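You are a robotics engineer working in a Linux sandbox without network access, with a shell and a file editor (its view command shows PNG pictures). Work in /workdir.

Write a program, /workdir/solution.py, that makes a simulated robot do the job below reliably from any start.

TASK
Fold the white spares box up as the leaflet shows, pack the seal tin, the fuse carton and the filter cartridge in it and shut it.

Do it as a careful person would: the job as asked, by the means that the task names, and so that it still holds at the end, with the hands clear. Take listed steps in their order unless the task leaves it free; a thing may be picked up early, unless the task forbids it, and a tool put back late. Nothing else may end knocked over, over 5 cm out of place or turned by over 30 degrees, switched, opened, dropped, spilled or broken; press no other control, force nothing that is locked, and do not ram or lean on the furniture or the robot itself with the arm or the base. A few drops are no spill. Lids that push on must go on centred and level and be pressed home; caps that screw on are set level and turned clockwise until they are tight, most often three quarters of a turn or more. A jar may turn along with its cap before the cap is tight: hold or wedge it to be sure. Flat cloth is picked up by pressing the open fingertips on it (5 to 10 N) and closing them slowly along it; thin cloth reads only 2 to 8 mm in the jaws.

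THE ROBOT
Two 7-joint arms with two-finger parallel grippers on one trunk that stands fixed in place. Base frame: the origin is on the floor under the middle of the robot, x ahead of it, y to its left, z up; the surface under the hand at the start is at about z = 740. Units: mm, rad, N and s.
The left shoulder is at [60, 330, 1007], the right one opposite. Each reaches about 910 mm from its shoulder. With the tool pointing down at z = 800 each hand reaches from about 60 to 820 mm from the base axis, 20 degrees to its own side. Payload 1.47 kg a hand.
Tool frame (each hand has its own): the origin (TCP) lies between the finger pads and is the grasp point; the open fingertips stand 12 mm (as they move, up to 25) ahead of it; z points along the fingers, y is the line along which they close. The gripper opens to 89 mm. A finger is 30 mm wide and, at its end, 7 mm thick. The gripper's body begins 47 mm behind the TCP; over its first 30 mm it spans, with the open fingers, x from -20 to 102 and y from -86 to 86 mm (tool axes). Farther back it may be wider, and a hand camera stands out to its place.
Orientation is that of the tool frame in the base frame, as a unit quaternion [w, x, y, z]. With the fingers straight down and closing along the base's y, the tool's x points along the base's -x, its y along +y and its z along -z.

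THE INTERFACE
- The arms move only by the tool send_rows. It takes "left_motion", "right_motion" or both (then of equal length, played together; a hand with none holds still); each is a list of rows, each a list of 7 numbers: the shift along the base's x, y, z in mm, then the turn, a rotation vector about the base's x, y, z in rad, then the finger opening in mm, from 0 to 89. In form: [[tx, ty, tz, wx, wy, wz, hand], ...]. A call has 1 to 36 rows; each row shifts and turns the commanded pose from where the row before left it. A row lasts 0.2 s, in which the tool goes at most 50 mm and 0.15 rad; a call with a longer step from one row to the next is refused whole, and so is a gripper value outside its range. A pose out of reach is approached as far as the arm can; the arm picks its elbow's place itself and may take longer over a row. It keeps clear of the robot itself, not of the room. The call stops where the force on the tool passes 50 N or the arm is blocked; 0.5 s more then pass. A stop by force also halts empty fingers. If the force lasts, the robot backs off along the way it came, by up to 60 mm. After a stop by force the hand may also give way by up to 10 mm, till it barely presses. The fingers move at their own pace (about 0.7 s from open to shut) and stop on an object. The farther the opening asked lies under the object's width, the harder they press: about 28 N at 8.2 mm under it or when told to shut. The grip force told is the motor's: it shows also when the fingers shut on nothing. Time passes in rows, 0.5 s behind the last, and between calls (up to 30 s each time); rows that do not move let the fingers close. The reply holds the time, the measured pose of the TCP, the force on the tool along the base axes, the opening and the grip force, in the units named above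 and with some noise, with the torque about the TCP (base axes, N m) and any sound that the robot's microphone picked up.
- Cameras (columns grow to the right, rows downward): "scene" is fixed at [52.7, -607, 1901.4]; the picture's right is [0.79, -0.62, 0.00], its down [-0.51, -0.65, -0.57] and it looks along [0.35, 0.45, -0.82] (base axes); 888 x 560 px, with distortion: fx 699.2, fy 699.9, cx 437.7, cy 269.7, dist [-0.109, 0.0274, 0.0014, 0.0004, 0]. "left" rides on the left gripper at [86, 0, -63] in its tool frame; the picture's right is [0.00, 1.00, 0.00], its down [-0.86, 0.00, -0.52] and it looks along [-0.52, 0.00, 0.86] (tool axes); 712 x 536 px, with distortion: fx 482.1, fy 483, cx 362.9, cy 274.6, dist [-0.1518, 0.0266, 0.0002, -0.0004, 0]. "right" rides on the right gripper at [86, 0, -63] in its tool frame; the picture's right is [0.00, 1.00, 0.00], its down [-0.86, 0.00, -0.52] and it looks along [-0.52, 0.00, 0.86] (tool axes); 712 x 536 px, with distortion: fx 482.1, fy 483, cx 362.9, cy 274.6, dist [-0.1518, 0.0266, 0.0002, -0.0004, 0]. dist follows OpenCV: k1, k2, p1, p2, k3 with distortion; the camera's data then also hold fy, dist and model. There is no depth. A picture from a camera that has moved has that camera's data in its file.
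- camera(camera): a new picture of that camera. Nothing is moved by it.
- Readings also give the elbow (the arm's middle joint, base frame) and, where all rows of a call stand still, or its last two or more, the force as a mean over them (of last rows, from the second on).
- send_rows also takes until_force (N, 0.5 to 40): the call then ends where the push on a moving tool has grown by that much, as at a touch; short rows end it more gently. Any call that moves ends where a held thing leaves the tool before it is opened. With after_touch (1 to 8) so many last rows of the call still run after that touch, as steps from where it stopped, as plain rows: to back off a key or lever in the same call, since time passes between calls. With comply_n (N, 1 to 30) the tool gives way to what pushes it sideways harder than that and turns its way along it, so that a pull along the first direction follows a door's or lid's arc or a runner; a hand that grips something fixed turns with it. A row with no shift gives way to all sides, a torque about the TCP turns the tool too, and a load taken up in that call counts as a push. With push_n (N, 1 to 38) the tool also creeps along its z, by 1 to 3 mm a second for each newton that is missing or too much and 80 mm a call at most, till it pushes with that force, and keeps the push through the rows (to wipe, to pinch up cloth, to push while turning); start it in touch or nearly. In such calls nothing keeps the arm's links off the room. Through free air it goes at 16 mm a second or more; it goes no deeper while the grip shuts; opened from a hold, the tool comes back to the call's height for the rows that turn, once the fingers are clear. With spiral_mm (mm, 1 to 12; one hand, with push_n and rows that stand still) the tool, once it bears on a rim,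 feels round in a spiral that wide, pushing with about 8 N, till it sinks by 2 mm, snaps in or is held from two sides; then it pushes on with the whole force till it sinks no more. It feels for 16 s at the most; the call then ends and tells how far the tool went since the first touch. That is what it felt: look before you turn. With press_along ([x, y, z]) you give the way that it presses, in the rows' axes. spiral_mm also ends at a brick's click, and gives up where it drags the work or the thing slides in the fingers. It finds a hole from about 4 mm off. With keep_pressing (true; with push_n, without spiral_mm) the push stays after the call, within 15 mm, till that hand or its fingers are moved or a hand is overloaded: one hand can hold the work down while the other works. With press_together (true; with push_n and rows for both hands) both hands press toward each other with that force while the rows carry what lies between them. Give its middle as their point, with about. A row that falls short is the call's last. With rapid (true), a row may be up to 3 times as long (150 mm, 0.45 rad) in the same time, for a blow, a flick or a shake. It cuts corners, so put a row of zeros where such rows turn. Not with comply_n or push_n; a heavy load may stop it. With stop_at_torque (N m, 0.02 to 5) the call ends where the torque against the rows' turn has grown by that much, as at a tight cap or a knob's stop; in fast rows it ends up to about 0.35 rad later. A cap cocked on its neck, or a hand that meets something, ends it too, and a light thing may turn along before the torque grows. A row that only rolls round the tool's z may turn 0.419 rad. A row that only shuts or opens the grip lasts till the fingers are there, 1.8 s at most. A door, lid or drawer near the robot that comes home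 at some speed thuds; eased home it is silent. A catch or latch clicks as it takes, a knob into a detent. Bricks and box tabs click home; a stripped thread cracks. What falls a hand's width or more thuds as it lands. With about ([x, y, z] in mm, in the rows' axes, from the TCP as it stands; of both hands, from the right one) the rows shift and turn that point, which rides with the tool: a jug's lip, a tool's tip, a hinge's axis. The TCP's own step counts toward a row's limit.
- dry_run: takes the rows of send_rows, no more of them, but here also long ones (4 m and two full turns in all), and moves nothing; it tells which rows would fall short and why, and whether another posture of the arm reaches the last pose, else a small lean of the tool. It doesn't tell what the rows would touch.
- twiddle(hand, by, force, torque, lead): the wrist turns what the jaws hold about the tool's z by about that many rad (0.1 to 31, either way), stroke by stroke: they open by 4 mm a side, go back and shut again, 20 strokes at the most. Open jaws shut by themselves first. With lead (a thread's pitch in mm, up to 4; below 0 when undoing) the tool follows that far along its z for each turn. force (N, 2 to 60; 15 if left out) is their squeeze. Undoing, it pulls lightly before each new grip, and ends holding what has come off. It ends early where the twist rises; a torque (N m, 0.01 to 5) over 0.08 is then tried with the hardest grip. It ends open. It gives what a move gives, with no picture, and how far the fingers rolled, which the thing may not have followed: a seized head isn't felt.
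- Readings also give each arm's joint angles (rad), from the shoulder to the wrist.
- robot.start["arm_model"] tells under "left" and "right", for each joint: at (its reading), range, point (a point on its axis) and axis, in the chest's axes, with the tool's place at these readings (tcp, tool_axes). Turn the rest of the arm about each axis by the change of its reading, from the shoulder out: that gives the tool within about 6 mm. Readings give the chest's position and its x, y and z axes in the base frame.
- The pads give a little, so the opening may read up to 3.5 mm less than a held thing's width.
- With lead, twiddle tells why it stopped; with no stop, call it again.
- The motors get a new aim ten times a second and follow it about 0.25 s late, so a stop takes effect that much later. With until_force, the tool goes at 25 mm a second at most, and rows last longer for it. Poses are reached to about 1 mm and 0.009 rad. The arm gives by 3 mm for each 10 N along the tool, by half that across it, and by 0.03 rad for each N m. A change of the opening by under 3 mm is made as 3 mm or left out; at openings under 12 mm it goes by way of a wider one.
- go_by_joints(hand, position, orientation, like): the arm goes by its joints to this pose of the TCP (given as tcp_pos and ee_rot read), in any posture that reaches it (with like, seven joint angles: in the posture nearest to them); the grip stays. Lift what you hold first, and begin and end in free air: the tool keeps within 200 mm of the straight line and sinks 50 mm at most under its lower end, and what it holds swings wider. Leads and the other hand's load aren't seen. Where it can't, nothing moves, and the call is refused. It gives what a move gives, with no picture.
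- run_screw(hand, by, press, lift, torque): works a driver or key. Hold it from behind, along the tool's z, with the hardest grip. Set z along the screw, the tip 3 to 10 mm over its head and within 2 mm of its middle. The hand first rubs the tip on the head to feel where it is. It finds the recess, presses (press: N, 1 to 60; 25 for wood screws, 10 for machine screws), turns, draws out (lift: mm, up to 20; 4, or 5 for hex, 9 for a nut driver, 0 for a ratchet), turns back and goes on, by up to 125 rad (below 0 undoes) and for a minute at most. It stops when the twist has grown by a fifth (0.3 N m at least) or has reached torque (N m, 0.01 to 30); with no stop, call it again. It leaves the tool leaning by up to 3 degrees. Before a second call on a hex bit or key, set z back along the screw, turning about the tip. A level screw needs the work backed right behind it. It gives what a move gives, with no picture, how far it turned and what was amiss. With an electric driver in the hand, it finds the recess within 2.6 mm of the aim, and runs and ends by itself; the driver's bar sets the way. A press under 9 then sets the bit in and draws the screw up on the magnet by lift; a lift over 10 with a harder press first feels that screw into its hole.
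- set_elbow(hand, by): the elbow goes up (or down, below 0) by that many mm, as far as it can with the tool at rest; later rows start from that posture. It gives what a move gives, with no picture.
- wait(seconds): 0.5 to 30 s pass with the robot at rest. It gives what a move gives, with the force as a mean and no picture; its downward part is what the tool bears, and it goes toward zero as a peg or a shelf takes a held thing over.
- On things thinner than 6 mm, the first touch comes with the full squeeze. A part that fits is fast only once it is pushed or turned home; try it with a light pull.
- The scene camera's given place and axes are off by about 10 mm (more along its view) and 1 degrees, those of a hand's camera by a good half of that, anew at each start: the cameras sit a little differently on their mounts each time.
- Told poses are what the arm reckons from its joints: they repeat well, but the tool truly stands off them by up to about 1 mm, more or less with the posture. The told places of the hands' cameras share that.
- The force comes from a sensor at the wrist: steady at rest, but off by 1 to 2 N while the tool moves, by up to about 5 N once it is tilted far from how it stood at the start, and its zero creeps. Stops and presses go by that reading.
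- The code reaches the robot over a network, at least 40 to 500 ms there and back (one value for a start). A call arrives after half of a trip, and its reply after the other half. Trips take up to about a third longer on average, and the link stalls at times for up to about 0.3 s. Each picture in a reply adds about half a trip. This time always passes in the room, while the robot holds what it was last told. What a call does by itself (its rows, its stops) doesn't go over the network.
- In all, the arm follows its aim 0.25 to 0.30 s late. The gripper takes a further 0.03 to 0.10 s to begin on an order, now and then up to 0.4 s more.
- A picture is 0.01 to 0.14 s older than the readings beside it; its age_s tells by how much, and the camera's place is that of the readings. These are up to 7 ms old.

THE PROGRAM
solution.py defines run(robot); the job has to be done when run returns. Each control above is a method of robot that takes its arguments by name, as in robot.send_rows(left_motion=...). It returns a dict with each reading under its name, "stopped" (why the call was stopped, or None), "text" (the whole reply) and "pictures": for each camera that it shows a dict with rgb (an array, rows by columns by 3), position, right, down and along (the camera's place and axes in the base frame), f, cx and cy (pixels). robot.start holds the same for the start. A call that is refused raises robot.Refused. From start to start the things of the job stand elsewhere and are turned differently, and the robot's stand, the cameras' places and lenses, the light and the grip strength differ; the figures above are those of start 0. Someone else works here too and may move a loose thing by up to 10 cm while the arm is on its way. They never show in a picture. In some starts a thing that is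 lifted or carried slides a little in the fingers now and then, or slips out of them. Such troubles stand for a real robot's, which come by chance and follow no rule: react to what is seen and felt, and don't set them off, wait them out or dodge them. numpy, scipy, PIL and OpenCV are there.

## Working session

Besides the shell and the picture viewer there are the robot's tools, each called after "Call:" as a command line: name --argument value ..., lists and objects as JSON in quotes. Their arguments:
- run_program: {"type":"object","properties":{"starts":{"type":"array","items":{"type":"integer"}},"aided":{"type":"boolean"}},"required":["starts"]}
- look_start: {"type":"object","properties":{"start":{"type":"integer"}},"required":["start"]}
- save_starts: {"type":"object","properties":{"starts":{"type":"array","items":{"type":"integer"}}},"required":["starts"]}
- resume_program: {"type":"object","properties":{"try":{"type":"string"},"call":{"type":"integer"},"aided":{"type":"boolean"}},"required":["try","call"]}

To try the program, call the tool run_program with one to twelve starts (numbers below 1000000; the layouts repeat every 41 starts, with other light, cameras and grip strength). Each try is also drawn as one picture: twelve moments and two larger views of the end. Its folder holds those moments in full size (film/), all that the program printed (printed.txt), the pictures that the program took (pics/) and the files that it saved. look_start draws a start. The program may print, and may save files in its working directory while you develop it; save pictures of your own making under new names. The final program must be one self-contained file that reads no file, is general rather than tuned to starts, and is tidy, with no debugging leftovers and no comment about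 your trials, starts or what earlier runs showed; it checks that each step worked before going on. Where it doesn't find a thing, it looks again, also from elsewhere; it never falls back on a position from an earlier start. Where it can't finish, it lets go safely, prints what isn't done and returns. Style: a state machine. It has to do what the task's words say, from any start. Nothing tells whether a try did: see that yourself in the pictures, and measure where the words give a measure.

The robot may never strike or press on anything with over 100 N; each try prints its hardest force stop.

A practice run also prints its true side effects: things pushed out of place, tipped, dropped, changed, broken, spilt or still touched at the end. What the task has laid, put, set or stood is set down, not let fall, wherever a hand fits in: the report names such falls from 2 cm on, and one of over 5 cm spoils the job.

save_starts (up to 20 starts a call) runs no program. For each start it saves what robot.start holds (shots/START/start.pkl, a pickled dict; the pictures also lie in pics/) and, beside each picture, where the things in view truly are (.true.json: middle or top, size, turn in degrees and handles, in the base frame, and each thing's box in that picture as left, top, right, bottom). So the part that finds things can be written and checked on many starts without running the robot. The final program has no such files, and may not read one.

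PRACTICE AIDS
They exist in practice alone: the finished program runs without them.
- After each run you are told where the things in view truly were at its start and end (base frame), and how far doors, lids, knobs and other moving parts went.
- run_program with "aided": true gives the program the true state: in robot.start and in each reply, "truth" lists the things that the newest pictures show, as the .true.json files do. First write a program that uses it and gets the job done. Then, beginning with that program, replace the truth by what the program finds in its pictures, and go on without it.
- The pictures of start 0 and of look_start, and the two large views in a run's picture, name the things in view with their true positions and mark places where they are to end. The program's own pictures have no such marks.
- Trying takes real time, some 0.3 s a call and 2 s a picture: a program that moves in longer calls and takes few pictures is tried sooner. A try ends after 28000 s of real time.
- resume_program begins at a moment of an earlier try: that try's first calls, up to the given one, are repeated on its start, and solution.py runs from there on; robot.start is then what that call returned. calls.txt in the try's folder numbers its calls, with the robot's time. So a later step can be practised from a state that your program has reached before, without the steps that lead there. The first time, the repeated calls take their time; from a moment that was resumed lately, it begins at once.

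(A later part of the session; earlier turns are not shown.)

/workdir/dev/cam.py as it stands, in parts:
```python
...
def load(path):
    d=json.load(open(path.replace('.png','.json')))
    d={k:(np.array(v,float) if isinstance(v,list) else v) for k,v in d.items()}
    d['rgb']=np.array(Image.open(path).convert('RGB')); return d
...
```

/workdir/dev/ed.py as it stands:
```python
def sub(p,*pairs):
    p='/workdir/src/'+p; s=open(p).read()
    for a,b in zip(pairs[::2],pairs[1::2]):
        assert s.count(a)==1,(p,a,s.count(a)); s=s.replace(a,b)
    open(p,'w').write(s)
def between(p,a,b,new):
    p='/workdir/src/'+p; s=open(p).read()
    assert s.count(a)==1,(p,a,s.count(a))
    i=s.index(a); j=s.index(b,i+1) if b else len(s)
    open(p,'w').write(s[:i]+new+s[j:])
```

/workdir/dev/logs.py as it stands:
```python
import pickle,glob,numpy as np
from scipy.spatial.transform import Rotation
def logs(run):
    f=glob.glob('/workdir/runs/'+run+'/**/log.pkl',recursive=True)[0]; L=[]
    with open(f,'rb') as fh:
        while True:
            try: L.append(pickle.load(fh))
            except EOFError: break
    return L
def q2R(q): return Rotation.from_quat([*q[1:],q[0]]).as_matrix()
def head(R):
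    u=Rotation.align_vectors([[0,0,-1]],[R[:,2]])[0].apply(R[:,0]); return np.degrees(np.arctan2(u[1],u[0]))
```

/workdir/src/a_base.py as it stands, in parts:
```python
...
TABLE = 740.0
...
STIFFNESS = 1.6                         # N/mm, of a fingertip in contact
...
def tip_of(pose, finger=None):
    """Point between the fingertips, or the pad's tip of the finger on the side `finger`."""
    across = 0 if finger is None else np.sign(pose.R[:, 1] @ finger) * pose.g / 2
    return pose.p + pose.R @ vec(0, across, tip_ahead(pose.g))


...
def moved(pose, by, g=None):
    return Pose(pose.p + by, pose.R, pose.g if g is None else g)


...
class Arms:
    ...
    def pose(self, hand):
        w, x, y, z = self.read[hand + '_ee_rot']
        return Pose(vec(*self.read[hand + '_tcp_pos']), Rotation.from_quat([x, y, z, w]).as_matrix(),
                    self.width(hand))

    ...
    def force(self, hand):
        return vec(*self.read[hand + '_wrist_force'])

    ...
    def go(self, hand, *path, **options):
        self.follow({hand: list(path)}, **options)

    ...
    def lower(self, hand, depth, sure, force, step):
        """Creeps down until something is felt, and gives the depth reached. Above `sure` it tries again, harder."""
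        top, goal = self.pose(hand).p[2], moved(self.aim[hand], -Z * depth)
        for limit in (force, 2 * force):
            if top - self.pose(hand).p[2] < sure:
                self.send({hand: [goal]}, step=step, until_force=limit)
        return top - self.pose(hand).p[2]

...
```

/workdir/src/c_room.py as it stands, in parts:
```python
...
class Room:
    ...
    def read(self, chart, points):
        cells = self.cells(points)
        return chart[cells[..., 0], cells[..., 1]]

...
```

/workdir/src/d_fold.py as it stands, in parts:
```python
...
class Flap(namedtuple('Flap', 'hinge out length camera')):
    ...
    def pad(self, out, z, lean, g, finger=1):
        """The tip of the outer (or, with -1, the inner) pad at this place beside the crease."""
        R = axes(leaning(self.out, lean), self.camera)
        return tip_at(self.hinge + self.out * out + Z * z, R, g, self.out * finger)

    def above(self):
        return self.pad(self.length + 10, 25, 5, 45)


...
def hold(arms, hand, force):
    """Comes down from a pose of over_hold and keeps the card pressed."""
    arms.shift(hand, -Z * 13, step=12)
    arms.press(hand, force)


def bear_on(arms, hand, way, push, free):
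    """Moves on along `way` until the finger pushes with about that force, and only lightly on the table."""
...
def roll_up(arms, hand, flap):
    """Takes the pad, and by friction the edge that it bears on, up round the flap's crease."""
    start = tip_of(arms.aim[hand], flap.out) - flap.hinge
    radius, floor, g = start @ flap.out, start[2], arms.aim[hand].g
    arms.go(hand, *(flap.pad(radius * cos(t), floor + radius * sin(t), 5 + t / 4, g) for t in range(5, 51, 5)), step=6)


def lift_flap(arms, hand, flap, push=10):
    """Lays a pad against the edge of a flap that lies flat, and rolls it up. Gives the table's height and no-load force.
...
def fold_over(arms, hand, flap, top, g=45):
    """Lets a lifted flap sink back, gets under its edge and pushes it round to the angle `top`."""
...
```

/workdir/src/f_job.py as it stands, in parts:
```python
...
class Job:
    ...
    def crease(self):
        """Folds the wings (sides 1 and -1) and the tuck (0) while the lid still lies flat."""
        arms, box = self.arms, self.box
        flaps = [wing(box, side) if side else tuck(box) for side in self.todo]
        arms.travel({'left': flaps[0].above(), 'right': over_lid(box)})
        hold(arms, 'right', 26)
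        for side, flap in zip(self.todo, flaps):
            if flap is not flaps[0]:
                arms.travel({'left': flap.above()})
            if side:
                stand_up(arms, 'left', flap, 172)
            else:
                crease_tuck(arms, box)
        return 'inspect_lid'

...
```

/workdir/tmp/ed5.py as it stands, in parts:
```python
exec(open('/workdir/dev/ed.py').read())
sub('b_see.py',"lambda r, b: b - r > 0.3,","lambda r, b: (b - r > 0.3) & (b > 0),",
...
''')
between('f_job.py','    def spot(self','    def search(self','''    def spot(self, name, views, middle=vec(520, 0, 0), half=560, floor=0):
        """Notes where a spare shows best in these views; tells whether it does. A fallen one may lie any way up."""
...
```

```bash
cd /workdir; cat src/b_see.py; cat src/dbg.py; cat dev/mk.sh dev/res.py dev/sum.sh tmp/x.py; diff old/src_063/d_fold.py src/d_fold.py
```

```text
# ---------------------------------------------------------------- the box and the spares

CARD, RIM = 3.0, 51.5                   # thickness of the card, height of the walls

# One half of the box's outline, part by part: its height, and its corners as (a, l).
HALF_OUTLINE = {
    'front': (CARD, [(-171.5, 0), (-171.5, 26), (-174.5, 28), (-174.5, 60), (-171.5, 62), (-171.5, 75), (-124.5, 78)]),
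    'sides': (CARD, [(-121.6, 84), (-121.6, 119), (-103, 129), (-65, 129), (-63, 131), (63, 131), (65, 129),
                     (101.5, 129), (120.4, 119), (120.4, 84)]),
    'lid': (CARD, [(124, 84), (132, 94.5), (143, 103.7), (155, 111.2), (169, 118.5), (214.5, 118.5), (230.7, 77),
                   (235, 75), (240, 71), (279.6, 59.7), (279.6, 0)]),
    'rim': (RIM, [(-68.5, 0), (-68.5, 76), (-63, 79.5), (55, 79.5)]),
}
FLAT = ('front', 'sides', 'lid')


def outline(parts, pitch=5):
    """Points along the outline of these parts, and the outward normals there."""
    points, normals = [], []
    for height, corners in map(HALF_OUTLINE.get, parts):
        corners = [vec(a, l, height) for a, l in corners]
        for p, q in zip(corners, corners[1:]):
            length, way = np.linalg.norm(q - p), unit(q - p)
            for s in np.arange(4, length - 3.9, pitch):
                for mirror in (vec(1, 1, 1), vec(1, -1, 1)):
                    points.append((p + way * s) * mirror)
                    normals.append(np.cross(Z, way) * mirror)
    return np.array(points), np.array(normals)


def patch(a0, a1, l0, l1, z=0, pitch=15):
    """Points that cover a level rectangle, its border included."""
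    a, l = (np.linspace(u, v, int(np.ceil(abs(v - u) / pitch)) + 1) for u, v in ((a0, a1), (l0, l1)))
    return np.array([(u, v, z) for u in a for v in l])


def circle(radius, z=0, count=36):
    return np.array([(radius * cos(t), radius * sin(t), z) for t in np.arange(count) * 360 / count])


def disc(radius):
    return np.vstack([circle(radius), circle(radius * 0.7, count=24), circle(radius * 0.4, count=12)])


# width: across the grip; body: points of its footprint; face: the corners of its coloured part;
# colour: a test of (log red/green, log blue/green); spot: its place in the box.
Spare = namedtuple('Spare', 'width round body face colour spot')
SPARES = {
    'seal tin': Spare(50, True, disc(25), circle(22.5, 20), lambda r, b: (b - r > 0.3) & (b > 0), (-14, 33)),
    'fuse carton': Spare(56, False, patch(-28, 28, -18, 18, pitch=5),
                         np.vstack([patch(-28, 28, -18, 18, z, 60) for z in (0, 20)]),
                         lambda r, b: (b < -0.45) & (abs(r - 0.1) < 0.17), (34, 0)),
    'filter cartridge': Spare(44, True, disc(22), circle(22, 20), lambda r, b: (r < -0.25) & (b < -0.05), (-14, -36)),
}
UPTURNED = {'seal tin': SPARES['seal tin']._replace(face=np.vstack([circle(25), circle(25, 20)]),
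                                                    colour=lambda r, b: (abs(r) < 0.06) & (b > -0.07))}


# ---------------------------------------------------------------- seeing

WOOD = vec(0.085, 0, -0.185)            # tint of the table top
CAMERA, CAMERA_TILT = vec(86, 0, -63), 31


def tint(rgb):
    """Log of each colour against the green, which light and shade leave alone."""
    level = np.log(rgb + 20)
    return level - level[..., 1:2]


def warmth(rgb):
    """About 0 on the white card and 1 on the wood."""
    t = tint(rgb)
    return (t[..., 0] - t[..., 2]) / (WOOD[0] - WOOD[2])


def wooden(rgb):
    return (abs(warmth(rgb) - 1.1) < 0.55) & (abs(tint(rgb)[..., 0] - WOOD[0]) < 0.08) & (rgb[..., 1] > 55)


def looking(eye, target, heading=0):
    """The pose that has the hand's camera at `eye`, looking at `target`."""
    R = axes(target - eye, turn(Z, heading) @ X) @ turn(Y, CAMERA_TILT)
    return Pose(eye - R @ CAMERA, R, 89)


def looking_down(x, y, height, heading=0, tilt=0):
    """The same, for a camera over (x, y) that looks down and by `tilt` back under its hand."""
    eye = vec(x, y, TABLE + height)
    return looking(eye, eye + leaning(turn(Z, heading) @ X, tilt), heading)


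def grid(middle, half, pitch):
    """A square of level points; rows run along x and columns along y."""
    steps = np.arange(-half, half + 1e-6, pitch)
    return middle + X * steps[:, None, None] + Y * steps[None, :, None]


class Lens:
    """What has been learnt about a hand's camera: how it sits on its mount, and its colour cast."""

    def __init__(self):
        self.fix, self.gain = np.zeros(6), None


class View:
    """A picture of a hand's camera. The first one of a lens has to show mostly table."""

    def __init__(self, picture, lens):
        self.lens = lens
        self.focal, self.centre = vec(picture['f'], picture['fy']), vec(picture['cx'], picture['cy'])
        self.dist = vec(*picture['dist'])
        self.told = vec(*picture['position']), axes(picture['along'], vec(*picture['right']))
        rgb = np.asarray(picture['rgb'], np.float32)
        if lens.gain is None:
            upper = cv2.blur(rgb, (5, 5))[:len(rgb) * 2 // 3].reshape(-1, 3)
            warm = warmth(upper)
            low, high = np.percentile(warm, [60, 85])
            lens.gain = np.exp(WOOD - np.median(tint(upper[(warm >= low) & (warm <= high)]), axis=0))
        self.rgb = np.maximum((rgb + 20) * lens.gain - 20, 0).astype(np.float32)

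    def camera(self, fix=None):
        fix = self.lens.fix if fix is None else fix
        p, R = self.told
        return p + R @ fix[:3], R @ Rotation.from_rotvec(fix[3:]).as_matrix()

    def sights(self, points):
        """The ways to these points, in the camera's axes."""
        p, R = self.camera()
        local = (points - p) @ R
        return local / np.maximum(local[..., 2:], 1e-3)

    def colours(self, points):
        """The colours in which these points show; not a number where the picture ends."""
        x, y, _ = np.moveaxis(np.clip(self.sights(points), -2, 2), -1, 0)
        k1, k2, p1, p2, k3 = self.dist
        r2 = x * x + y * y
        radial = 1 + r2 * (k1 + r2 * (k2 + r2 * k3))
        u = self.focal[0] * (x * radial + 2 * p1 * x * y + p2 * (r2 + 2 * x * x)) + self.centre[0]
        v = self.focal[1] * (y * radial + 2 * p2 * x * y + p1 * (r2 + 2 * y * y)) + self.centre[1]
        u[r2 > 1.7] = -9
        u, v = (w.reshape(len(w), -1).astype(np.float32) for w in (u, v))
        return cv2.remap(self.rgb, u, v, cv2.INTER_LINEAR, borderValue=(np.nan,) * 3).reshape(points.shape)

    def edges(self, box, points, normals, reach):
        """Which points of an outline have an edge from card to wood within `reach`, and the sights to it."""
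        steps = np.arange(-reach - 3, reach + 3.1, 0.5)
        across = normals[:, None, None] * steps[:, None, None]
        along = np.cross(Z, normals)[:, None, None] * np.arange(-2, 3)[:, None]
        rgb = self.colours(box.world(points[:, None, None] + across + along)).mean(axis=2)
        warm, blue = warmth(rgb), rgb[..., 2]
        drop = np.nan_to_num(-gaussian_filter1d(blue, 1.5, axis=1, order=1, truncate=2.7)[:, 6:-6])
        card = (warm[:, :-12] < 0.4) & (blue[:, :-12] > 0.4 * np.median(self.rgb[::8, ::8, 2]))
        best = np.argmax(drop * (card & (warm[:, 12:] > 0.55)), axis=1)
        facing = np.sum((box.local(self.camera()[0]) - points) * normals, axis=1) > 0
        found = np.flatnonzero((best > 0) & (best < drop.shape[1] - 1) & ~(facing & (points[:, 2] > CARD)))
        before, peak, after = (drop[found, best[found] + i] for i in (-1, 0, 1))
        between = np.clip((before - after) / (2 * (before - 2 * peak + after) - 1e-9), -1, 1)
        offset = steps[6:][best[found]] + 0.5 * between
        return found, self.sights(box.world(points[found] + normals[found] * offset[:, None]))

    def spares(self, spare, middle, half, floor=0):
        """All patches near `middle` that have this spare's colour and shape, as (misfit, place)."""
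        pitch = 1 if half < 200 else 2
        level = grid(vec(*middle[:2], TABLE + floor + 20), half, pitch)
        red, _, blue = np.moveaxis(tint(self.colours(level)), -1, 0)
        mask = spare.colour(red, blue).astype(np.uint8)
        for operation, size in ((cv2.MORPH_CLOSE, 3), (cv2.MORPH_OPEN, 3)):
            mask = cv2.morphologyEx(mask, operation, np.ones((size, size), np.uint8))
        eye, ways = self.camera()[0], circle(1)
        for contour in cv2.findContours(mask, cv2.RETR_EXTERNAL, cv2.CHAIN_APPROX_SIMPLE)[0]:
            if not 700 < cv2.contourArea(cv2.convexHull(contour)) * pitch ** 2 < 4500:
                continue
            rim = level[contour[:, 0, 1], contour[:, 0, 0]]
            extent, centre = (rim @ ways.T).max(axis=0) + pitch / 2, rim.mean(axis=0)
            for deg in [0] if spare.round else range(0, 180, 2):
                rays = Place(*centre[:2], deg).world(spare.face) + Z * floor - eye
                gap = extent - ((eye + rays * (centre[2] - eye[2]) / rays[:, 2:]) @ ways.T).max(axis=0)
                shift = 2 * gap @ ways / len(ways)
                yield np.sqrt(np.mean((gap - ways @ shift) ** 2)), Place(*(centre + shift)[:2], deg)


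def bare(views, points):
    """The share of these points behind which some view shows the table."""
    return np.mean(np.any([wooden(view.colours(points)) for view in views], axis=0))


def coloured(views, spare, points):
    """The largest share of these points that a view shows in this spare's colour."""
    return max(np.mean(spare.colour(*tint(view.colours(points))[:, ::2].T)) for view in views)


def shifted(view, parts, box):
    """Whether the table shows, from above and clear of the side walls, where these parts are thought to lie."""
    points, normals = outline(parts)
    inside = points - normals * 7
    rays = box.local(view.camera()[0]) - inside
    a, l, _ = abs(inside + rays * RIM / rays[:, 2:]).T
    clear = (rays[:, 2] > np.linalg.norm(rays, axis=1) * cos(55)) & ((a > 135) | (l < 65))
    return np.sum(wooden(view.colours(box.world(inside))) & clear) > 7


def match_box(views, parts, middle, half, turns):
    """The place where card inside the outline and wood outside it fit best, to some 5 mm."""
    pitch, margin = 4, 300
    points, normals = outline(parts)
    level = grid(middle + Z * points[0, 2], half + margin, pitch)
    wood = sum(np.nan_to_num(warmth(view.colours(level)).clip(0, 1) - 0.5) for view in views).astype(np.float32)
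    best = -np.inf, None
    for deg in turns:
        stamp = np.zeros((2 * margin // pitch + 1,) * 2, np.float32)
        for depth in (-12, -8, -4, 4, 8, 12):
            cells = np.rint(((points + normals * depth) @ turn(Z, deg).T + margin) / pitch).astype(int)
            np.add.at(stamp, (cells[:, 0], cells[:, 1]), np.sign(depth))
        _, score, _, (col, row) = cv2.minMaxLoc(cv2.matchTemplate(wood, stamp, cv2.TM_CCORR))
        if score > best[0]:
            best = score, Place(middle[0] - half + row * pitch, middle[1] - half + col * pitch, wrap(deg))
    return best[1]


def fit_box(views, parts, box, reaches=(10, 5, 3), lenses=()):
    """Fits the place, and the mounts of `lenses`, to the edges of these parts."""
    points, normals = outline(parts)

    def misfits(x):
        fixes = {lens: x[3 + 6 * i:9 + 6 * i] for i, lens in enumerate(lenses)}
        gaps = []
        for view, (found, sights) in zip(views, edges):
            p, R = view.camera(fixes.get(view.lens))
            rays = sights @ R.T
            hits = p + rays * (TABLE + points[found, 2:] - p[2]) / rays[:, 2:]
            gaps.append(np.sum((Place(*x[:3]).local(hits) - points[found]) * normals[found], axis=1))
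        return np.concatenate(gaps)

    x = np.concatenate([[*box.o[:2], box.deg], *(lens.fix for lens in lenses)])
    prior = np.concatenate([x[:3], np.zeros(len(x) - 3)])
    spread = np.concatenate([[30, 30, 10], *([3, 3, 5, 0.007, 0.007, 0.007] for _ in lenses)])
    for reach in reaches:
        edges = [view.edges(Place(*x[:3]), points, normals, reach) for view in views]
        x = least_squares(lambda x: np.concatenate([misfits(x), (x - prior) / spread]), x, x_scale=spread,
                          loss='soft_l1', f_scale=0.7).x
        for i, lens in enumerate(lenses):
            lens.fix = x[3 + 6 * i:9 + 6 * i]
    return Place(x[0], x[1], wrap(x[2]))


def showing(views, part, box):
    """The share of a part's outline that has an edge in some view."""
    points, normals = outline([part])
    return len({i for view in views for i in view.edges(box, points, normals, 3)[0]}) / len(points)


# ---- development aids
import pickle, sys, traceback
_print=print
def print(*a):
    with open('dbg.txt','a') as fh: _print(*a,file=fh)
    if str(a[0]).startswith(('Not done','The box is')): _print(*a)
_calls=[0]; _prev=[]; TRUTH={}
def spy(robot):
    class S:
        start=robot.start; Refused=robot.Refused
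        def __getattr__(s,n):
            f=getattr(robot,n)
            def g(**kw):
                r=f(**kw); _calls[0]+=1
                st=[fr.name for fr in traceback.extract_stack()[:-1] if fr.filename.endswith('solution.py') and fr.name not in('run','send','follow','go','w','<lambda>','<listcomp>','note')]
                d={k:v for k,v in r.items() if k not in('pictures','text')}; d['stack']=st; d['box']=numbers(JOB.box) if JOB.box else None
                with open('log.pkl','ab') as fh: pickle.dump((_calls[0],n,kw,d),fh)
                for t in r.get('truth',[]): TRUTH[t['name']]=t
                if r.get('heard'): print('   heard #%d'%_calls[0],r['heard'],st[-2:])
                why=r.get('stopped')
                if why and 'as much as was asked' not in why and 'left the tool' not in why: print('   STOP #%d'%_calls[0],why[:90],st[-3:])
                return r
            return g
    return S()
def ang(T):
    s=['%s=%.0f'%(''.join(w[0] for w in n.split()[3:]).upper() if len(n.split())>4 else n.split()[3],t['now']) for n,t in sorted(T.items()) if 'now' in t and abs(t['now'])>=1 and n.startswith('white')]
    b=T.get('white spares box')
    if b: s+=['@%.0f,%.0f,%.0f'%(*b['centre'][:2],wrap(b['yaw']+90))]+(['TILT%s'%b['tilt']] if b['tilt'] else [])
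    return s
def _wrap(name):
    f=getattr(Job,name)
    def w(self):
        try: nxt=f(self)
        except Trouble: nxt='!'; raise
        finally:
            a=ang(TRUTH); e=''
            b=TRUTH.get('white spares box')
            if b and self.box and name.startswith(('inspect','survey')): e='err %.0f,%.0f,%.1f'%(*(self.box.o[:2]-b['centre'][:2]),wrap(self.box.deg-b['yaw']-90))
            print('%s #%d t%.0f %s'%(name,_calls[0],self.arms.read['time_s'],e),' '.join(x for x in a if x not in _prev)); _prev[:]=a
            with open('state_%03d.pkl'%_calls[0],'wb') as fh: pickle.dump(dict(lens={h:(l.fix,l.gain) for h,l in self.lenses.items()},box=self.box and numbers(self.box),spares={n:numbers(p) for n,p in self.spares.items()},undone=self.undone,fallen=self.fallen,heard=self.arms.heard),fh)
            if name=='survey' and self.room:
                with open('room.pkl','wb') as fh: pickle.dump((np.packbits(self.room.open),self.room.edge,{n:numbers(p) for n,p in self.spares.items()}),fh)
        return nxt
    setattr(Job,name,w)
for _n in Job.STATES: _wrap(_n)
def run(robot):
    global JOB
    JOB=Job(spy(robot)); JOB.run()
#!/bin/bash
# dev/mk.sh [clean | extra files]
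cd /workdir
if [ "$1" = clean ]; then cat src/[a-f]_*.py > solution.py; else cat src/[a-f]_*.py src/dbg.py "$@" > solution.py; fi
python -m py_compile solution.py
# dev/res.py RUN CALL STATE [python lines run on job] : builds a solution.py that resumes RUN after CALL in STATE
import sys,base64,zlib,os,subprocess
exec(open('/workdir/dev/rv.py').read())
run,n,st=sys.argv[1],int(sys.argv[2]),sys.argv[3]
S=state(run,n); f='/workdir/runs/%s/room.pkl'%run
if os.path.exists(f): R=pickle.load(open(f,'rb'))
else:
    s0=state(run,13); r=Room(views(run,*[c[0] for c in cams(run) if c[0]<=13]),Place(*s0['box'])); R=(np.packbits(r.open),r.edge,s0['spares'])
def plain(x):
    if isinstance(x,dict): return {k:plain(v) for k,v in x.items()}
    if isinstance(x,(list,tuple)): return [plain(v) for v in x]
    if isinstance(x,np.ndarray): return x.tolist()
    if isinstance(x,np.generic): return x.item()
    return x
blob=base64.b64encode(zlib.compress(bytes(R[0]))).decode()
open('/workdir/tmp/resume.py','w').write('''
import base64,zlib
def run(robot):
    global JOB
    job=JOB=Job(spy(robot)); S=%r; R=%r
    for h,(fix,gain) in S['lens'].items(): job.lenses[h].fix,job.lenses[h].gain=vec(*fix),vec(*gain)
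    job.box=Place(*S['box']); job.spares={n:Place(*p) for n,p in S['spares'].items()}; job.undone=S['undone']
    job.arms.heard=S.get('heard','click' if 'folding the box' not in job.undone else '')
    r=job.room=Room.__new__(Room); r.level=grid(vec(560,0,TABLE),720,4); r.edge=R[0]
    r.open=np.unpackbits(np.frombuffer(zlib.decompress(base64.b64decode(%r)),np.uint8))[:361*361].reshape(361,361)>0
    r.measure({n:Place(*p) for n,p in R[1].items()})
    with open('room.pkl','wb') as fh: pickle.dump((np.packbits(r.open),r.edge,R[1]),fh)
    %s
    job.run(%r)
'''%(plain(S),plain(R[1:]),blob,'; '.join(sys.argv[4:]) or 'pass',st))
subprocess.run(['/workdir/dev/mk.sh','tmp/resume.py',*os.environ.get('X','').split()])
#!/bin/bash
# dev/sum.sh RUNNUMBER [maxlines]
for d in /workdir/runs/$1_*; do echo "== $(basename $d)"; grep -v '^plan' $d/dbg.txt | cut -c1-${3:-170} | head -${2:-40}; done
def P(tag,*names):
    names=names or ('front wall','wall top','inner wall')
    a=JOB.arms; b=JOB.box
    s=' '.join('%s=%.1f'%(''.join(w[0] for w in n.split()).upper(),TRUTH['white spares box '+n]['now']) for n in names if 'white spares box '+n in TRUTH)
    t=TRUTH['white spares box']
    for h in HANDS: s+=' |%s %s f=%s w%.1f'%(h[0],','.join('%.1f'%v for v in b.local(tip_of(a.pose(h)))),','.join('%.0f'%v for v in a.force(h)@b.R),a.width(h))
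    print('#%d'%_calls[0],tag,s,'box %.1f,%.1f,%.1f'%(*b.local(vec(*t['centre']))[:2],wrap(t['yaw']+90-b.deg)),'tilt',t['tilt'],a.read.get('heard','')); a.read.pop('heard',0)
def foot():
    F,W,I=(TRUTH['white spares box '+p]['now'] for p in('front wall','wall top','inner wall'))
    return 'foot %.2f %.2f'%(-66.5-51.5*cos(F)+7*sin(F+W-90)+52*sin(270-F-W-I),1.5+51.5*sin(F)+7*cos(F+W-90)-52*cos(270-F-W-I))
def only(f):
    def go(self,state=None):
        try: f(self,self.arms,self.box)
        except Trouble as e: _print('TROUBLE',e)
    Job.run=go
def trace(arms,*names,extra=lambda:''):
    note=arms.note
    def n2(r):
        r=note(r); P(traceback.extract_stack()[-4].name[:9]+extra(),*names); return r
    arms.note=n2
LID=('back wall','lid','lid flap','left lid wing','right lid wing')
19c19
<         return self.pad(self.length + 8, 25, 5, 45)
---
>         return self.pad(self.length + 10, 25, 5, 45)
33c33
<     """Moves on along `way` until the finger pushes with about that force."""
---
>     """Moves on along `way` until the finger pushes with about that force, and only lightly on the table."""
35,36c35,37
<         felt = (free - arms.force(hand)) @ way
<         if abs(felt - push) < 1.2:
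---
>         felt = arms.force(hand) - free
>         missing = push + felt @ way
>         if abs(missing) < 1.2 and felt[2] < 8:
38c39
<         arms.shift(hand, way * np.clip((push - felt) / STIFFNESS, -4, 5), step=2)
---
>         arms.shift(hand, way * np.clip(missing / STIFFNESS, -4, 5) + Z * beyond(felt[2], 6) / 5, step=2)
48d48
<     return floor
52,53c52,56
<     """Lays a pad against the edge of a flap that lies flat, and rolls it up."""
<     arms.go(hand, flap.pad(flap.length + 8, 4, 5, 45), step=12)
---
>     """Lays a pad against the edge of a flap that lies flat, and rolls it up. Gives the table's height and no-load force.
> 
>     The pad comes up to the flap just above the table, so that it cannot hook under the table's own edge.
>     """
>     arms.go(hand, flap.pad(flap.length + 10, 4, 5, 45), step=12)
56,57c59,62
<     down = moved(arms.aim[hand], -Z * 1.2 - flap.out)
<     arms.go(hand, down, moved(down, -flap.out * (6 + push / STIFFNESS)), step=2.5)
---
>     floor = max(0.5, tip_of(arms.pose(hand), flap.out)[2] - TABLE)
>     arms.send({hand: [flap.pad(flap.length + out, floor + 0.6, 5, 45) for out in (10, -4)]}, step=0.9, until_force=2)
>     down = moved(arms.aim[hand], -Z * 1.7)
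>     arms.go(hand, down, moved(down, -flap.out * push / STIFFNESS), step=2)
59c64,65
<     return roll_up(arms, hand, flap), free
---
>     roll_up(arms, hand, flap)
>     return floor, free
144c150
<     arms.go('right', wall.pad(63, floor + 0.3, 5, 65), step=2)
---
>     arms.go('right', wall.pad(63, floor - 0.9, 5, 65), step=2)
185c191
<     if arms.width('right') > 13:
---
>     if arms.width('right') > 21:
```

```bash
cd /workdir; sed -n 28,66p old/src_063/d_fold.py; cat dev/log.py dev/flaps.py dev/rv.py; ls runs | tail -30; cat tmp/e.py | head -50
```

```text
    arms.shift(hand, -Z * 13, step=12)
    arms.press(hand, force)


def bear_on(arms, hand, way, push, free):
    """Moves on along `way` until the finger pushes with about that force."""
    for _ in range(4):
        felt = (free - arms.force(hand)) @ way
        if abs(felt - push) < 1.2:
            return
        arms.shift(hand, way * np.clip((push - felt) / STIFFNESS, -4, 5), step=2)
    if (free - arms.force(hand)) @ way < push / 2:
        raise Trouble('the finger found no edge to bear on')


def roll_up(arms, hand, flap):
    """Takes the pad, and by friction the edge that it bears on, up round the flap's crease."""
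    start = tip_of(arms.aim[hand], flap.out) - flap.hinge
    radius, floor, g = start @ flap.out, start[2], arms.aim[hand].g
    arms.go(hand, *(flap.pad(radius * cos(t), floor + radius * sin(t), 5 + t / 4, g) for t in range(5, 51, 5)), step=6)
    return floor


def lift_flap(arms, hand, flap, push=10):
    """Lays a pad against the edge of a flap that lies flat, and rolls it up."""
    arms.go(hand, flap.pad(flap.length + 8, 4, 5, 45), step=12)
    free = arms.force(hand)
    arms.lower(hand, 7, tip_of(arms.pose(hand), flap.out)[2] - TABLE - 2, force=2, step=0.8)
    down = moved(arms.aim[hand], -Z * 1.2 - flap.out)
    arms.go(hand, down, moved(down, -flap.out * (6 + push / STIFFNESS)), step=2.5)
    bear_on(arms, hand, -flap.out, push, free)
    return roll_up(arms, hand, flap), free


def fold_over(arms, hand, flap, top, g=45):
    """Lets a lifted flap sink back, gets under its edge and pushes it round to the angle `top`."""
    r = flap.length

    def pushing(t):
# dev/log.py RUN a b : the calls a..b of a run
import sys; sys.path.insert(0,'/workdir/dev')
from logs import *
def wrap(d): return (d+180)%360-180
def ang(T):
    s=['%s=%.0f'%(''.join(w[0] for w in n.split()[3:]).upper() if len(n.split())>4 else n.split()[3],t['now']) for n,t in sorted(T.items()) if 'now' in t and abs(t['now'])>=1 and n.startswith('white')]
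    b=T.get('white spares box')
    if b: s+=['@%.0f,%.0f,%.0f'%(*b['centre'][:2],wrap(b['yaw']+90))]+(['TILT%s'%b['tilt']] if b['tilt'] else [])
    s+=['%s@%.0f,%.0f,%.0f'%(n.split()[1][:4],*t['centre'][:2],t['centre'][2]-740) for n,t in T.items() if n in('seal tin','fuse carton','filter cartridge')]
    return s
if __name__=='__main__':
  T={}; prev=[]; a,b=int(sys.argv[2]),int(sys.argv[3])
  for n,name,kw,r in logs(sys.argv[1]):
    for t in r.get('truth',[]): T[t['name']]=t
    now=ang(T)
    if a<=n<=b and name!='camera':
        bx=r['box']; R=Rotation.from_euler('z',bx[2] if bx is not None else 0,degrees=True).as_matrix(); o=np.array([*bx[:2],740]) if bx is not None else 0
        s='%d t%.0f %s'%(n,r['time_s'],'.'.join(r['stack'][-2:]))
        for h in('left','right'):
            if h+'_motion' in kw or kw.get('hand')==h:
                w=r[h+'_width']; tip=r[h+'_tcp_pos']+q2R(r[h+'_ee_rot'])[:,2]*np.interp(w,[0,10,30,50,70,89],[24.6,25,24.9,22.8,19,12.1])
                s+=' |%s %s f=%s w%.1f'%(h[0],','.join('%.0f'%v for v in (tip-o)@R),','.join('%.0f'%v for v in np.array(r[h+'_wrist_force'])@R),w)
        print(s,'STOP' if r.get('stopped') else '',r.get('heard',''),'|',' '.join(w for w in now if w not in prev))
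    if name!='camera' or not a<=n<=b: prev=now
# dev/flaps.py RUN... : pad heights and forces in lift_flap / crease_front
import sys; sys.path.insert(0,'/workdir/dev')
from logs import *
import glob
for pat in sys.argv[1:]:
  for d in sorted(glob.glob('/workdir/runs/%s*'%pat)):
    run=d.split('/')[-1]; print('==',run); line=''; T={}
    for n,name,kw,r in logs(run):
        st=r['stack']
        for t in r.get('truth',[]): T[t['name']]=t
        if name!='send_rows' or not ('lift_flap' in st or (len(st)>1 and 'crease_front' in st and 'fold_over' not in st)):
            if line: print(line); line=''
            continue
        h='left' if 'left_motion' in kw else 'right'
        Q=q2R(r[h+'_ee_rot']); w=r[h+'_width']; mid=r[h+'_tcp_pos']+Q[:,2]*np.interp(w,[0,10,30,50,70,89],[24.6,25,24.9,22.8,19,12.1])
        if not line:
            out=-Q[:,2]*(1,1,0); out/=np.linalg.norm(out); f0=np.array(r[h+'_wrist_force']); p0=None
            line='%d %s %s %4.0f:'%(n,h[0],st[0][:8],np.degrees(np.arctan2(out[1],out[0])))
        pad=mid+Q[:,1]*np.sign(Q[:,1]@out)*w/2
        if p0 is None: p0=pad
        f=np.array(r[h+'_wrist_force'])-f0
        line+=' %s[%.1f z%.1f f%.0f,%.0f]'%(st[-1][0],(pad-p0)@out,pad[2]-740,f@out,f[2])
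# helpers to replay a run's pictures
import sys,pickle; sys.path.insert(0,'/workdir/dev')
from data import *
exec(''.join(open(f).read() for f in sorted(glob.glob('/workdir/src/[a-f]_*.py'))))
def state(run,n):
    fs=sorted(glob.glob('/workdir/runs/%s/state_*.pkl'%run)); f=[f for f in fs if int(f[-7:-4])<=n] or fs[:1]
    return pickle.load(open(f[-1],'rb'))
def lenses(run,n=999):
    L={h:Lens() for h in HANDS}
    for h,(fix,gain) in state(run,n)['lens'].items(): L[h].fix,L[h].gain=fix,gain
    return L
def views(run,*ns):
    L=lenses(run); out=[]
    for n in ns:
        fs=[f for f in sorted(glob.glob('/workdir/runs/%s/pics/*.png'%run),key=lambda f:int(f.split('/')[-1].split('_')[0])) if '/000_' not in f]
        f=fs[[c[0] for c in cams(run)].index(n)]
        out.append(View(load(f),L[f.split('_')[-1][:-4]]))
    return out
from functools import lru_cache
@lru_cache
def cams(run):
    return [(n,kw['camera'],r['stack'],r['box']) for n,name,kw,r in logs(run) if name=='camera']
def px(v,P):
    x,y,_=np.moveaxis(v.sights(P),-1,0); k1,k2,p1,p2,k3=v.dist; r2=x*x+y*y; rad=1+r2*(k1+r2*k2)
    return np.stack([v.focal[0]*x*rad+v.centre[0],v.focal[1]*y*rad+v.centre[1]],-1)[r2<1.7]
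def draw(v,*sets):
    im=v.rgb.clip(0,255).astype(np.uint8).copy()
    for P,c in sets:
        for q in px(v,P): cv2.circle(im,(int(round(q[0])),int(round(q[1]))),2,c,-1)
    return im
def save(ims,cols=2,scale=1.0,f='/workdir/tmp/a.png'):
    ims=list(ims); ims+=[ims[0]*0]*(-len(ims)%cols)
    W=np.vstack([np.hstack(ims[i:i+cols]) for i in range(0,len(ims),cols)])
    cv2.imwrite(f,cv2.resize(W,None,fx=scale,fy=scale,interpolation=cv2.INTER_AREA)[...,::-1])
052_start4
053_start0
054_start0
055_start0
056_start4
057_start4
058_start4
059_start4
060_start4
061_start2
062_start4
063_start0
063_start1
063_start2
063_start3
063_start5
063_start9
064_start1
065_start1
066_start9
067_start5
068_start2
069_start2
070_start12
070_start13
070_start16
070_start20
070_start22
070_start3
071_start22
@only
def e(self,arms,box):
    flap=wing(box,1); h='left'; nm='white spares box left lid wing'
    arms.travel({'left': flap.above(), 'right': over_lid(box)}); hold(arms,'right',26)
    def show(tag,free):
        t=TRUTH[nm]; th=t['now']; p=tip_of(arms.pose(h),flap.out)-flap.hinge; f=arms.force(h)-free
        lean=np.degrees(np.arcsin(-arms.pose(h).R[:,2]@flap.out))
        return ' %s[%.1f z%.1f f%.0f,%.0f ln%.1f w%.1f th%.1f slip%.1f]'%(tag,p@flap.out,p[2],f@flap.out,f[2],lean,arms.width(h),th,p[2]-(1.5+43.5*sin(th)-1.5*cos(th)))
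    for push,relief,ts,lean,g in [(10,0,(5,10,15,18),5,45),(10,1,(5,10,15,18),5,45),(15,0,(5,10,15,18),5,45),(15,1,(5,10,15,18),5,45),(10,1,(9,18),5,45),(12,1,(5,10,15,18),3,75),(12,1,(5,10,15,18),8,45),(12,1,(5,10,15,18),12,30)]:
        arms.go(h, flap.pad(flap.length+10,4+(lean-5)*.12,lean,g),step=12); free=arms.force(h)
        arms.lower(h,7,tip_of(arms.pose(h),flap.out)[2]-TABLE-2-(lean-5)*.12,force=2,step=0.8); s=show('t',free)
        down=moved(arms.aim[h],-Z*1.2-flap.out); arms.go(h,down,moved(down,-flap.out*(8+push/STIFFNESS)),step=2.5)
        for _ in range(4):
            felt=arms.force(h)-free; missing=push+felt@-flap.out
            if abs(missing)<1.2 and (felt[2]<9 or not relief): break
            arms.shift(h,-flap.out*np.clip(missing/STIFFNESS,-4,5)+Z*relief*beyond(felt[2],6)/5,step=2)
        s+=show('b',free)
        start=tip_of(arms.aim[h],flap.out)-flap.hinge; r,fl=start@flap.out,start[2]; s+=' aim %.1f,%.1f'%(r,fl)
        arms.go(h,*(flap.pad(r*cos(t),fl+r*sin(t),lean+t/4,g) for t in ts),step=8); s+=show('r',free)
        arms.wait(1); arms.shift(h,0*Z); s+=show('w',free)
        print(push,relief,len(ts),lean,g,s,'box %.1f %.1f'%(box.local(vec(*TRUTH['white spares box']['centre']))[1],wrap(TRUTH['white spares box']['yaw']+90-box.deg)))
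        arms.go(h,flap.pad(flap.length+12,14,lean,g),step=12)
```

```bash
cd /workdir; cat runs/071_start22/dbg.txt | cut -c1-420; python dev/flaps.py 063_start2 063_start5 | cut -c1-260
```

```text
10 0 4 5 45  t[54.3 z0.8 f-0,0 ln4.9 w45.6 th0.3 slip0.5] b[43.5 z0.2 f11,13 ln3.8 w48.0 th0.2 slip0.1] aim 38.3,-0.5 r[41.3 z8.9 f7,-2 ln8.8 w46.5 th11.4 slip0.2] w[41.2 z9.0 f7,-2 ln8.7 w46.5 th11.5 slip0.3] box -1.5 -0.1
10 1 4 5 45  t[54.2 z0.8 f0,-0 ln5.0 w45.3 th0.3 slip0.6] b[42.3 z0.4 f9,4 ln4.2 w47.1 th0.2 slip0.3] aim 37.0,1.5 r[40.0 z10.1 f7,-2 ln9.0 w46.5 th12.9 slip0.3] w[39.9 z10.2 f7,-2 ln9.0 w46.5 th12.9 slip0.4] box -1.5 -0.1
15 0 4 5 45  t[53.4 z0.9 f-0,0 ln5.2 w45.3 th0.3 slip0.6] b[41.3 z0.3 f14,15 ln3.2 w47.7 th0.1 slip0.3] aim 34.0,-0.3 r[37.9 z7.4 f10,-0 ln8.8 w46.5 th9.7 slip0.0] w[37.6 z7.5 f9,-1 ln8.6 w45.9 th9.9 slip-0.0] box -2.5 -1.1
15 1 4 5 45  t[53.2 z0.8 f-1,2 ln5.1 w45.0 th0.3 slip0.5] b[38.9 z0.5 f14,8 ln3.5 w47.7 th0.1 slip0.4] aim 30.3,1.6 r[36.1 z7.3 f10,-1 ln8.4 w46.8 th9.3 slip0.3] w[36.0 z7.4 f10,-1 ln8.4 w46.8 th9.4 slip0.3] box -2.5 -1.1
10 1 2 5 45  t[52.4 z0.8 f-0,0 ln4.9 w45.0 th0.3 slip0.5] b[36.7 z0.2 f9,6 ln4.4 w46.5 th0.2 slip0.1] aim 32.7,1.6 r[35.5 z9.1 f7,-1 ln8.8 w45.9 th12.0 slip0.0] w[35.5 z9.1 f7,-1 ln8.8 w45.9 th11.8 slip0.2] box -2.5 -2.1
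12 1 4 3 75  t[52.1 z0.3 f0,0 ln3.2 w74.7 th0.3 slip0.0] b[36.6 z0.3 f12,9 ln1.9 w77.5 th0.2 slip0.2] aim 30.2,-0.3 r[34.3 z7.3 f11,-1 ln6.8 w76.9 th9.2 slip0.3] w[33.8 z7.2 f10,-1 ln6.8 w76.3 th9.3 slip0.1] box -2.5 -2.1
12 1 4 8 45  t[52.9 z0.9 f-1,0 ln8.1 w45.3 th0.3 slip0.7] b[34.7 z0.8 f11,7 ln6.9 w47.7 th0.2 slip0.6] aim 29.2,2.5 r[33.2 z8.2 f9,-0 ln11.7 w47.1 th10.3 slip0.4] w[33.1 z8.2 f9,-1 ln11.7 w46.8 th10.3 slip0.4] box -2.5 -2.1
12 1 4 12 30  t[52.4 z1.5 f-0,-0 ln12.1 w30.4 th0.3 slip1.3] b[33.8 z0.9 f13,6 ln11.0 w32.5 th0.0 slip0.9] aim 27.4,4.0 r[32.7 z7.7 f11,-1 ln15.4 w32.5 th9.0 slip0.9] w[32.6 z7.7 f11,-1 ln15.4 w32.5 th9.0 slip0.9] box -2.5 -3.1
== 063_start2
54 r raise_si  -96: l[0.0 z4.5 f0,0] l[0.2 z0.8 f0,0] l[-7.3 z0.7 f8,5] s[-7.3 z0.5 f10,7] r[-21.5 z32.5 f11,5]
71 l raise_si   89: l[0.0 z4.4 f0,0] l[-0.4 z0.9 f0,0] l[-5.1 z0.5 f13,2] s[-5.2 z0.6 f10,3] r[-21.4 z37.1 f11,6]
133 r raise_fr  177: l[0.0 z3.6 f0,0] l[0.0 z0.7 f0,0] l[-6.2 z0.7 f7,4] r[-21.2 z37.3 f10,5]
139 r raise_fr  176: c[0.0 z5.4 f0,0] c[0.9 z2.3 f1,2] s[-8.1 z2.6 f1,1] s[-10.5 z1.7 f3,2] s[-10.4 z1.6 f5,2] s[-10.4 z1.3 f6,3] r[-26.6 z36.5 f7,3]
148 r raise_fr  178: c[0.0 z100.6 f0,0]
236 l crease  177: l[0.0 z4.9 f0,0] l[-0.2 z0.9 f0,-0] l[-7.7 z0.4 f11,12] r[-20.4 z27.5 f12,5]
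245 l crease    3: l[0.0 z2.4 f0,0] l[-0.2 z1.0 f-0,-0] l[-4.8 z4.0 f11,-0] r[-20.0 z33.2 f7,3]
254 l crease   89: l[0.0 z3.0 f0,0] l[0.6 z1.0 f0,-0] l[-4.2 z0.7 f12,2] s[-4.2 z0.7 f11,2] r[-17.6 z31.5 f11,6]
== 063_start5
53 r raise_si  -95: l[0.0 z3.1 f0,0] l[0.5 z0.5 f0,0] l[-6.6 z0.1 f9,5] s[-6.8 z0.0 f9,6] r[-20.5 z33.4 f13,6]
71 l raise_si   86: l[0.0 z4.6 f0,0] l[-0.4 z0.3 f-0,-0] l[-6.1 z0.3 f12,4] s[-6.1 z0.3 f11,4] r[-21.2 z35.7 f11,7]
133 r raise_fr  176: l[0.0 z3.8 f0,0] l[0.2 z-1.2 f0,0] l[-7.6 z-1.4 f6,4] s[-7.6 z-1.4 f7,5] r[-8.3 z6.4 f2,-0] r[-22.9 z35.3 f10,5]
141 r raise_fr -180: c[0.0 z6.2 f0,0] c[0.2 z0.4 f1,3] s[-8.2 z0.3 f2,4] s[-11.5 z0.4 f2,2] s[-11.5 z0.4 f5,3] s[-11.5 z0.3 f6,4] r[-29.3 z33.4 f4,1]
150 r raise_fr  179: c[0.0 z101.6 f0,0]
236 l crease -178: l[0.0 z3.8 f0,0] l[0.0 z0.7 f0,0] l[-9.4 z0.3 f10,15] r[-26.7 z28.6 f-0,0]
245 l crease   -1: l[0.0 z3.3 f0,0] l[0.0 z0.7 f-0,1] l[-5.7 z2.0 f9,0] r[-20.4 z31.2 f6,3]
254 l crease   90: l[0.0 z4.7 f0,0] l[-0.1 z0.4 f-1,0] l[-5.3 z0.3 f11,3] r[-17.9 z29.1 f12,7]
272 l crease  179: l[0.0 z3.3 f0,0] l[0.6 z0.5 f1,-0] l[-9.2 z0.4 f10,12] r[-27.1 z28.7 f0,-1]
292 l crease -174: l[0.0 z3.2 f0,0] l[0.3 z0.7 f1,0] l[-8.5 z0.4 f10,11] r[-20.4 z27.2 f11,4]
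```

```bash
cd /workdir; cat > tmp/ed1.py <<'EOF'
exec(open('/workdir/dev/ed.py').read())
between('d_fold.py','def lift_flap(','def fold_over(','''def lift_flap(arms, hand, flap, push=10):
    """Lays a pad against the edge of a flap that lies flat, and rolls it up; harder, if the edge slips off.

    Gives the table's height and the force without load.
    """
    for push in (push, push + 3, push + 5):
        arms.go(hand, flap.above(), flap.pad(flap.length + 10, 4, 5, 45), step=12)
        free = arms.force(hand)
        arms.lower(hand, 7, tip_of(arms.pose(hand), flap.out)[2] - TABLE - 2, force=2, step=0.8)
        floor = tip_of(arms.aim[hand], flap.out)[2] - TABLE
        down = moved(arms.aim[hand], -Z * 1.2 - flap.out)
        arms.go(hand, down, moved(down, -flap.out * (8 + push / STIFFNESS)), step=2.5)
        bear_on(arms, hand, -flap.out, push, free)
        roll_up(arms, hand, flap)
        if (arms.force(hand) - free) @ flap.out > 3:
            break
    return floor, free


''')
sub('f_job.py',"hold(arms, 'right', 26)\n        for side, flap","hold(arms, 'right', 34)\n        for side, flap")
EOF
python tmp/ed1.py; cat dev/ed.py; sed -n 50,72p src/d_fold.py; python dev/log.py 070_start13 20 30; python dev/log.py 070_start3 124 134
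```

```text
def sub(p,*pairs):
    p='/workdir/src/'+p; s=open(p).read()
    for a,b in zip(pairs[::2],pairs[1::2]):
        assert s.count(a)==1,(p,a,s.count(a)); s=s.replace(a,b)
    open(p,'w').write(s)
def between(p,a,b,new):
    p='/workdir/src/'+p; s=open(p).read()
    assert s.count(a)==1,(p,a,s.count(a))
    i=s.index(a); j=s.index(b,i+1) if b else len(s)
    open(p,'w').write(s[:i]+new+s[j:])

def lift_flap(arms, hand, flap, push=10):
    """Lays a pad against the edge of a flap that lies flat, and rolls it up; harder, if the edge slips off.

    Gives the table's height and the force without load.
    """
    for push in (push, push + 3, push + 5):
        arms.go(hand, flap.above(), flap.pad(flap.length + 10, 4, 5, 45), step=12)
        free = arms.force(hand)
        arms.lower(hand, 7, tip_of(arms.pose(hand), flap.out)[2] - TABLE - 2, force=2, step=0.8)
        floor = tip_of(arms.aim[hand], flap.out)[2] - TABLE
        down = moved(arms.aim[hand], -Z * 1.2 - flap.out)
        arms.go(hand, down, moved(down, -flap.out * (8 + push / STIFFNESS)), step=2.5)
        bear_on(arms, hand, -flap.out, push, free)
        roll_up(arms, hand, flap)
        if (arms.force(hand) - free) @ flap.out > 3:
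            break
    return floor, free


def fold_over(arms, hand, flap, top, g=45):
    """Lets a lifted flap sink back, gets under its edge and pushes it round to the angle `top`."""
    r = flap.length
20 t44 hold.press |l 27,104,3 f=-1,5,13 w0.0   | 
21 t45 hold.press |l 27,104,3 f=1,-1,8 w0.0   | 
22 t47 hold.shift |r -27,-104,12 f=0,0,0 w0.0   | 
23 t48 hold.press |r -27,-104,2 f=-6,1,14 w0.0   | 
24 t50 hold.press |r -27,-104,2 f=2,1,7 w0.0   | 
25 t51 hold.press |r -27,-104,2 f=-1,-0,11 w0.0   | 
26 t54 drag.slide_blank |l 102,128,3 f=0,-0,0 w0.0 |r -3,-61,2 f=-1,0,2 w0.0 STOP  | @407,-30,17
27 t56 let_go.release |l 102,125,18 f=0,0,-0 w0.0   | 
28 t57 let_go.shift |l 102,125,75 f=1,-0,-0 w0.0   | 
29 t58 let_go.release |r 1,-62,16 f=0,-0,-0 w0.0   | 
30 t60 let_go.shift |r 0,-62,75 f=-1,-0,-1 w0.0   | 
124 t224 hold.press |l -14,107,3 f=-6,-0,12 w0.0   | 
125 t226 hold.press |l -15,107,3 f=3,-0,7 w0.0   | 
126 t227 hold.press |l -15,107,3 f=-3,0,13 w0.0   | 
127 t228 hold.shift |r 15,-107,12 f=-0,0,0 w0.0   | 
128 t230 hold.press |r 15,-106,4 f=-2,-4,12 w0.0   | 
129 t231 hold.press |r 15,-106,5 f=-0,0,9 w0.0   | 
130 t237 drag.slide_blank |l -77,109,3 f=-0,-1,1 w0.0 |r 5,-88,5 f=-2,0,2 w0.0 STOP  | @520,167,-6
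131 t238 let_go.release |l -76,110,17 f=0,0,0 w0.0   | 
132 t240 let_go.shift |l -75,109,75 f=-0,-0,-0 w0.0   | 
133 t241 let_go.release |r 8,-86,19 f=-0,0,0 w0.0   | 
134 t243 let_go.shift |r 8,-86,75 f=-0,-0,0 w0.0   | 
```

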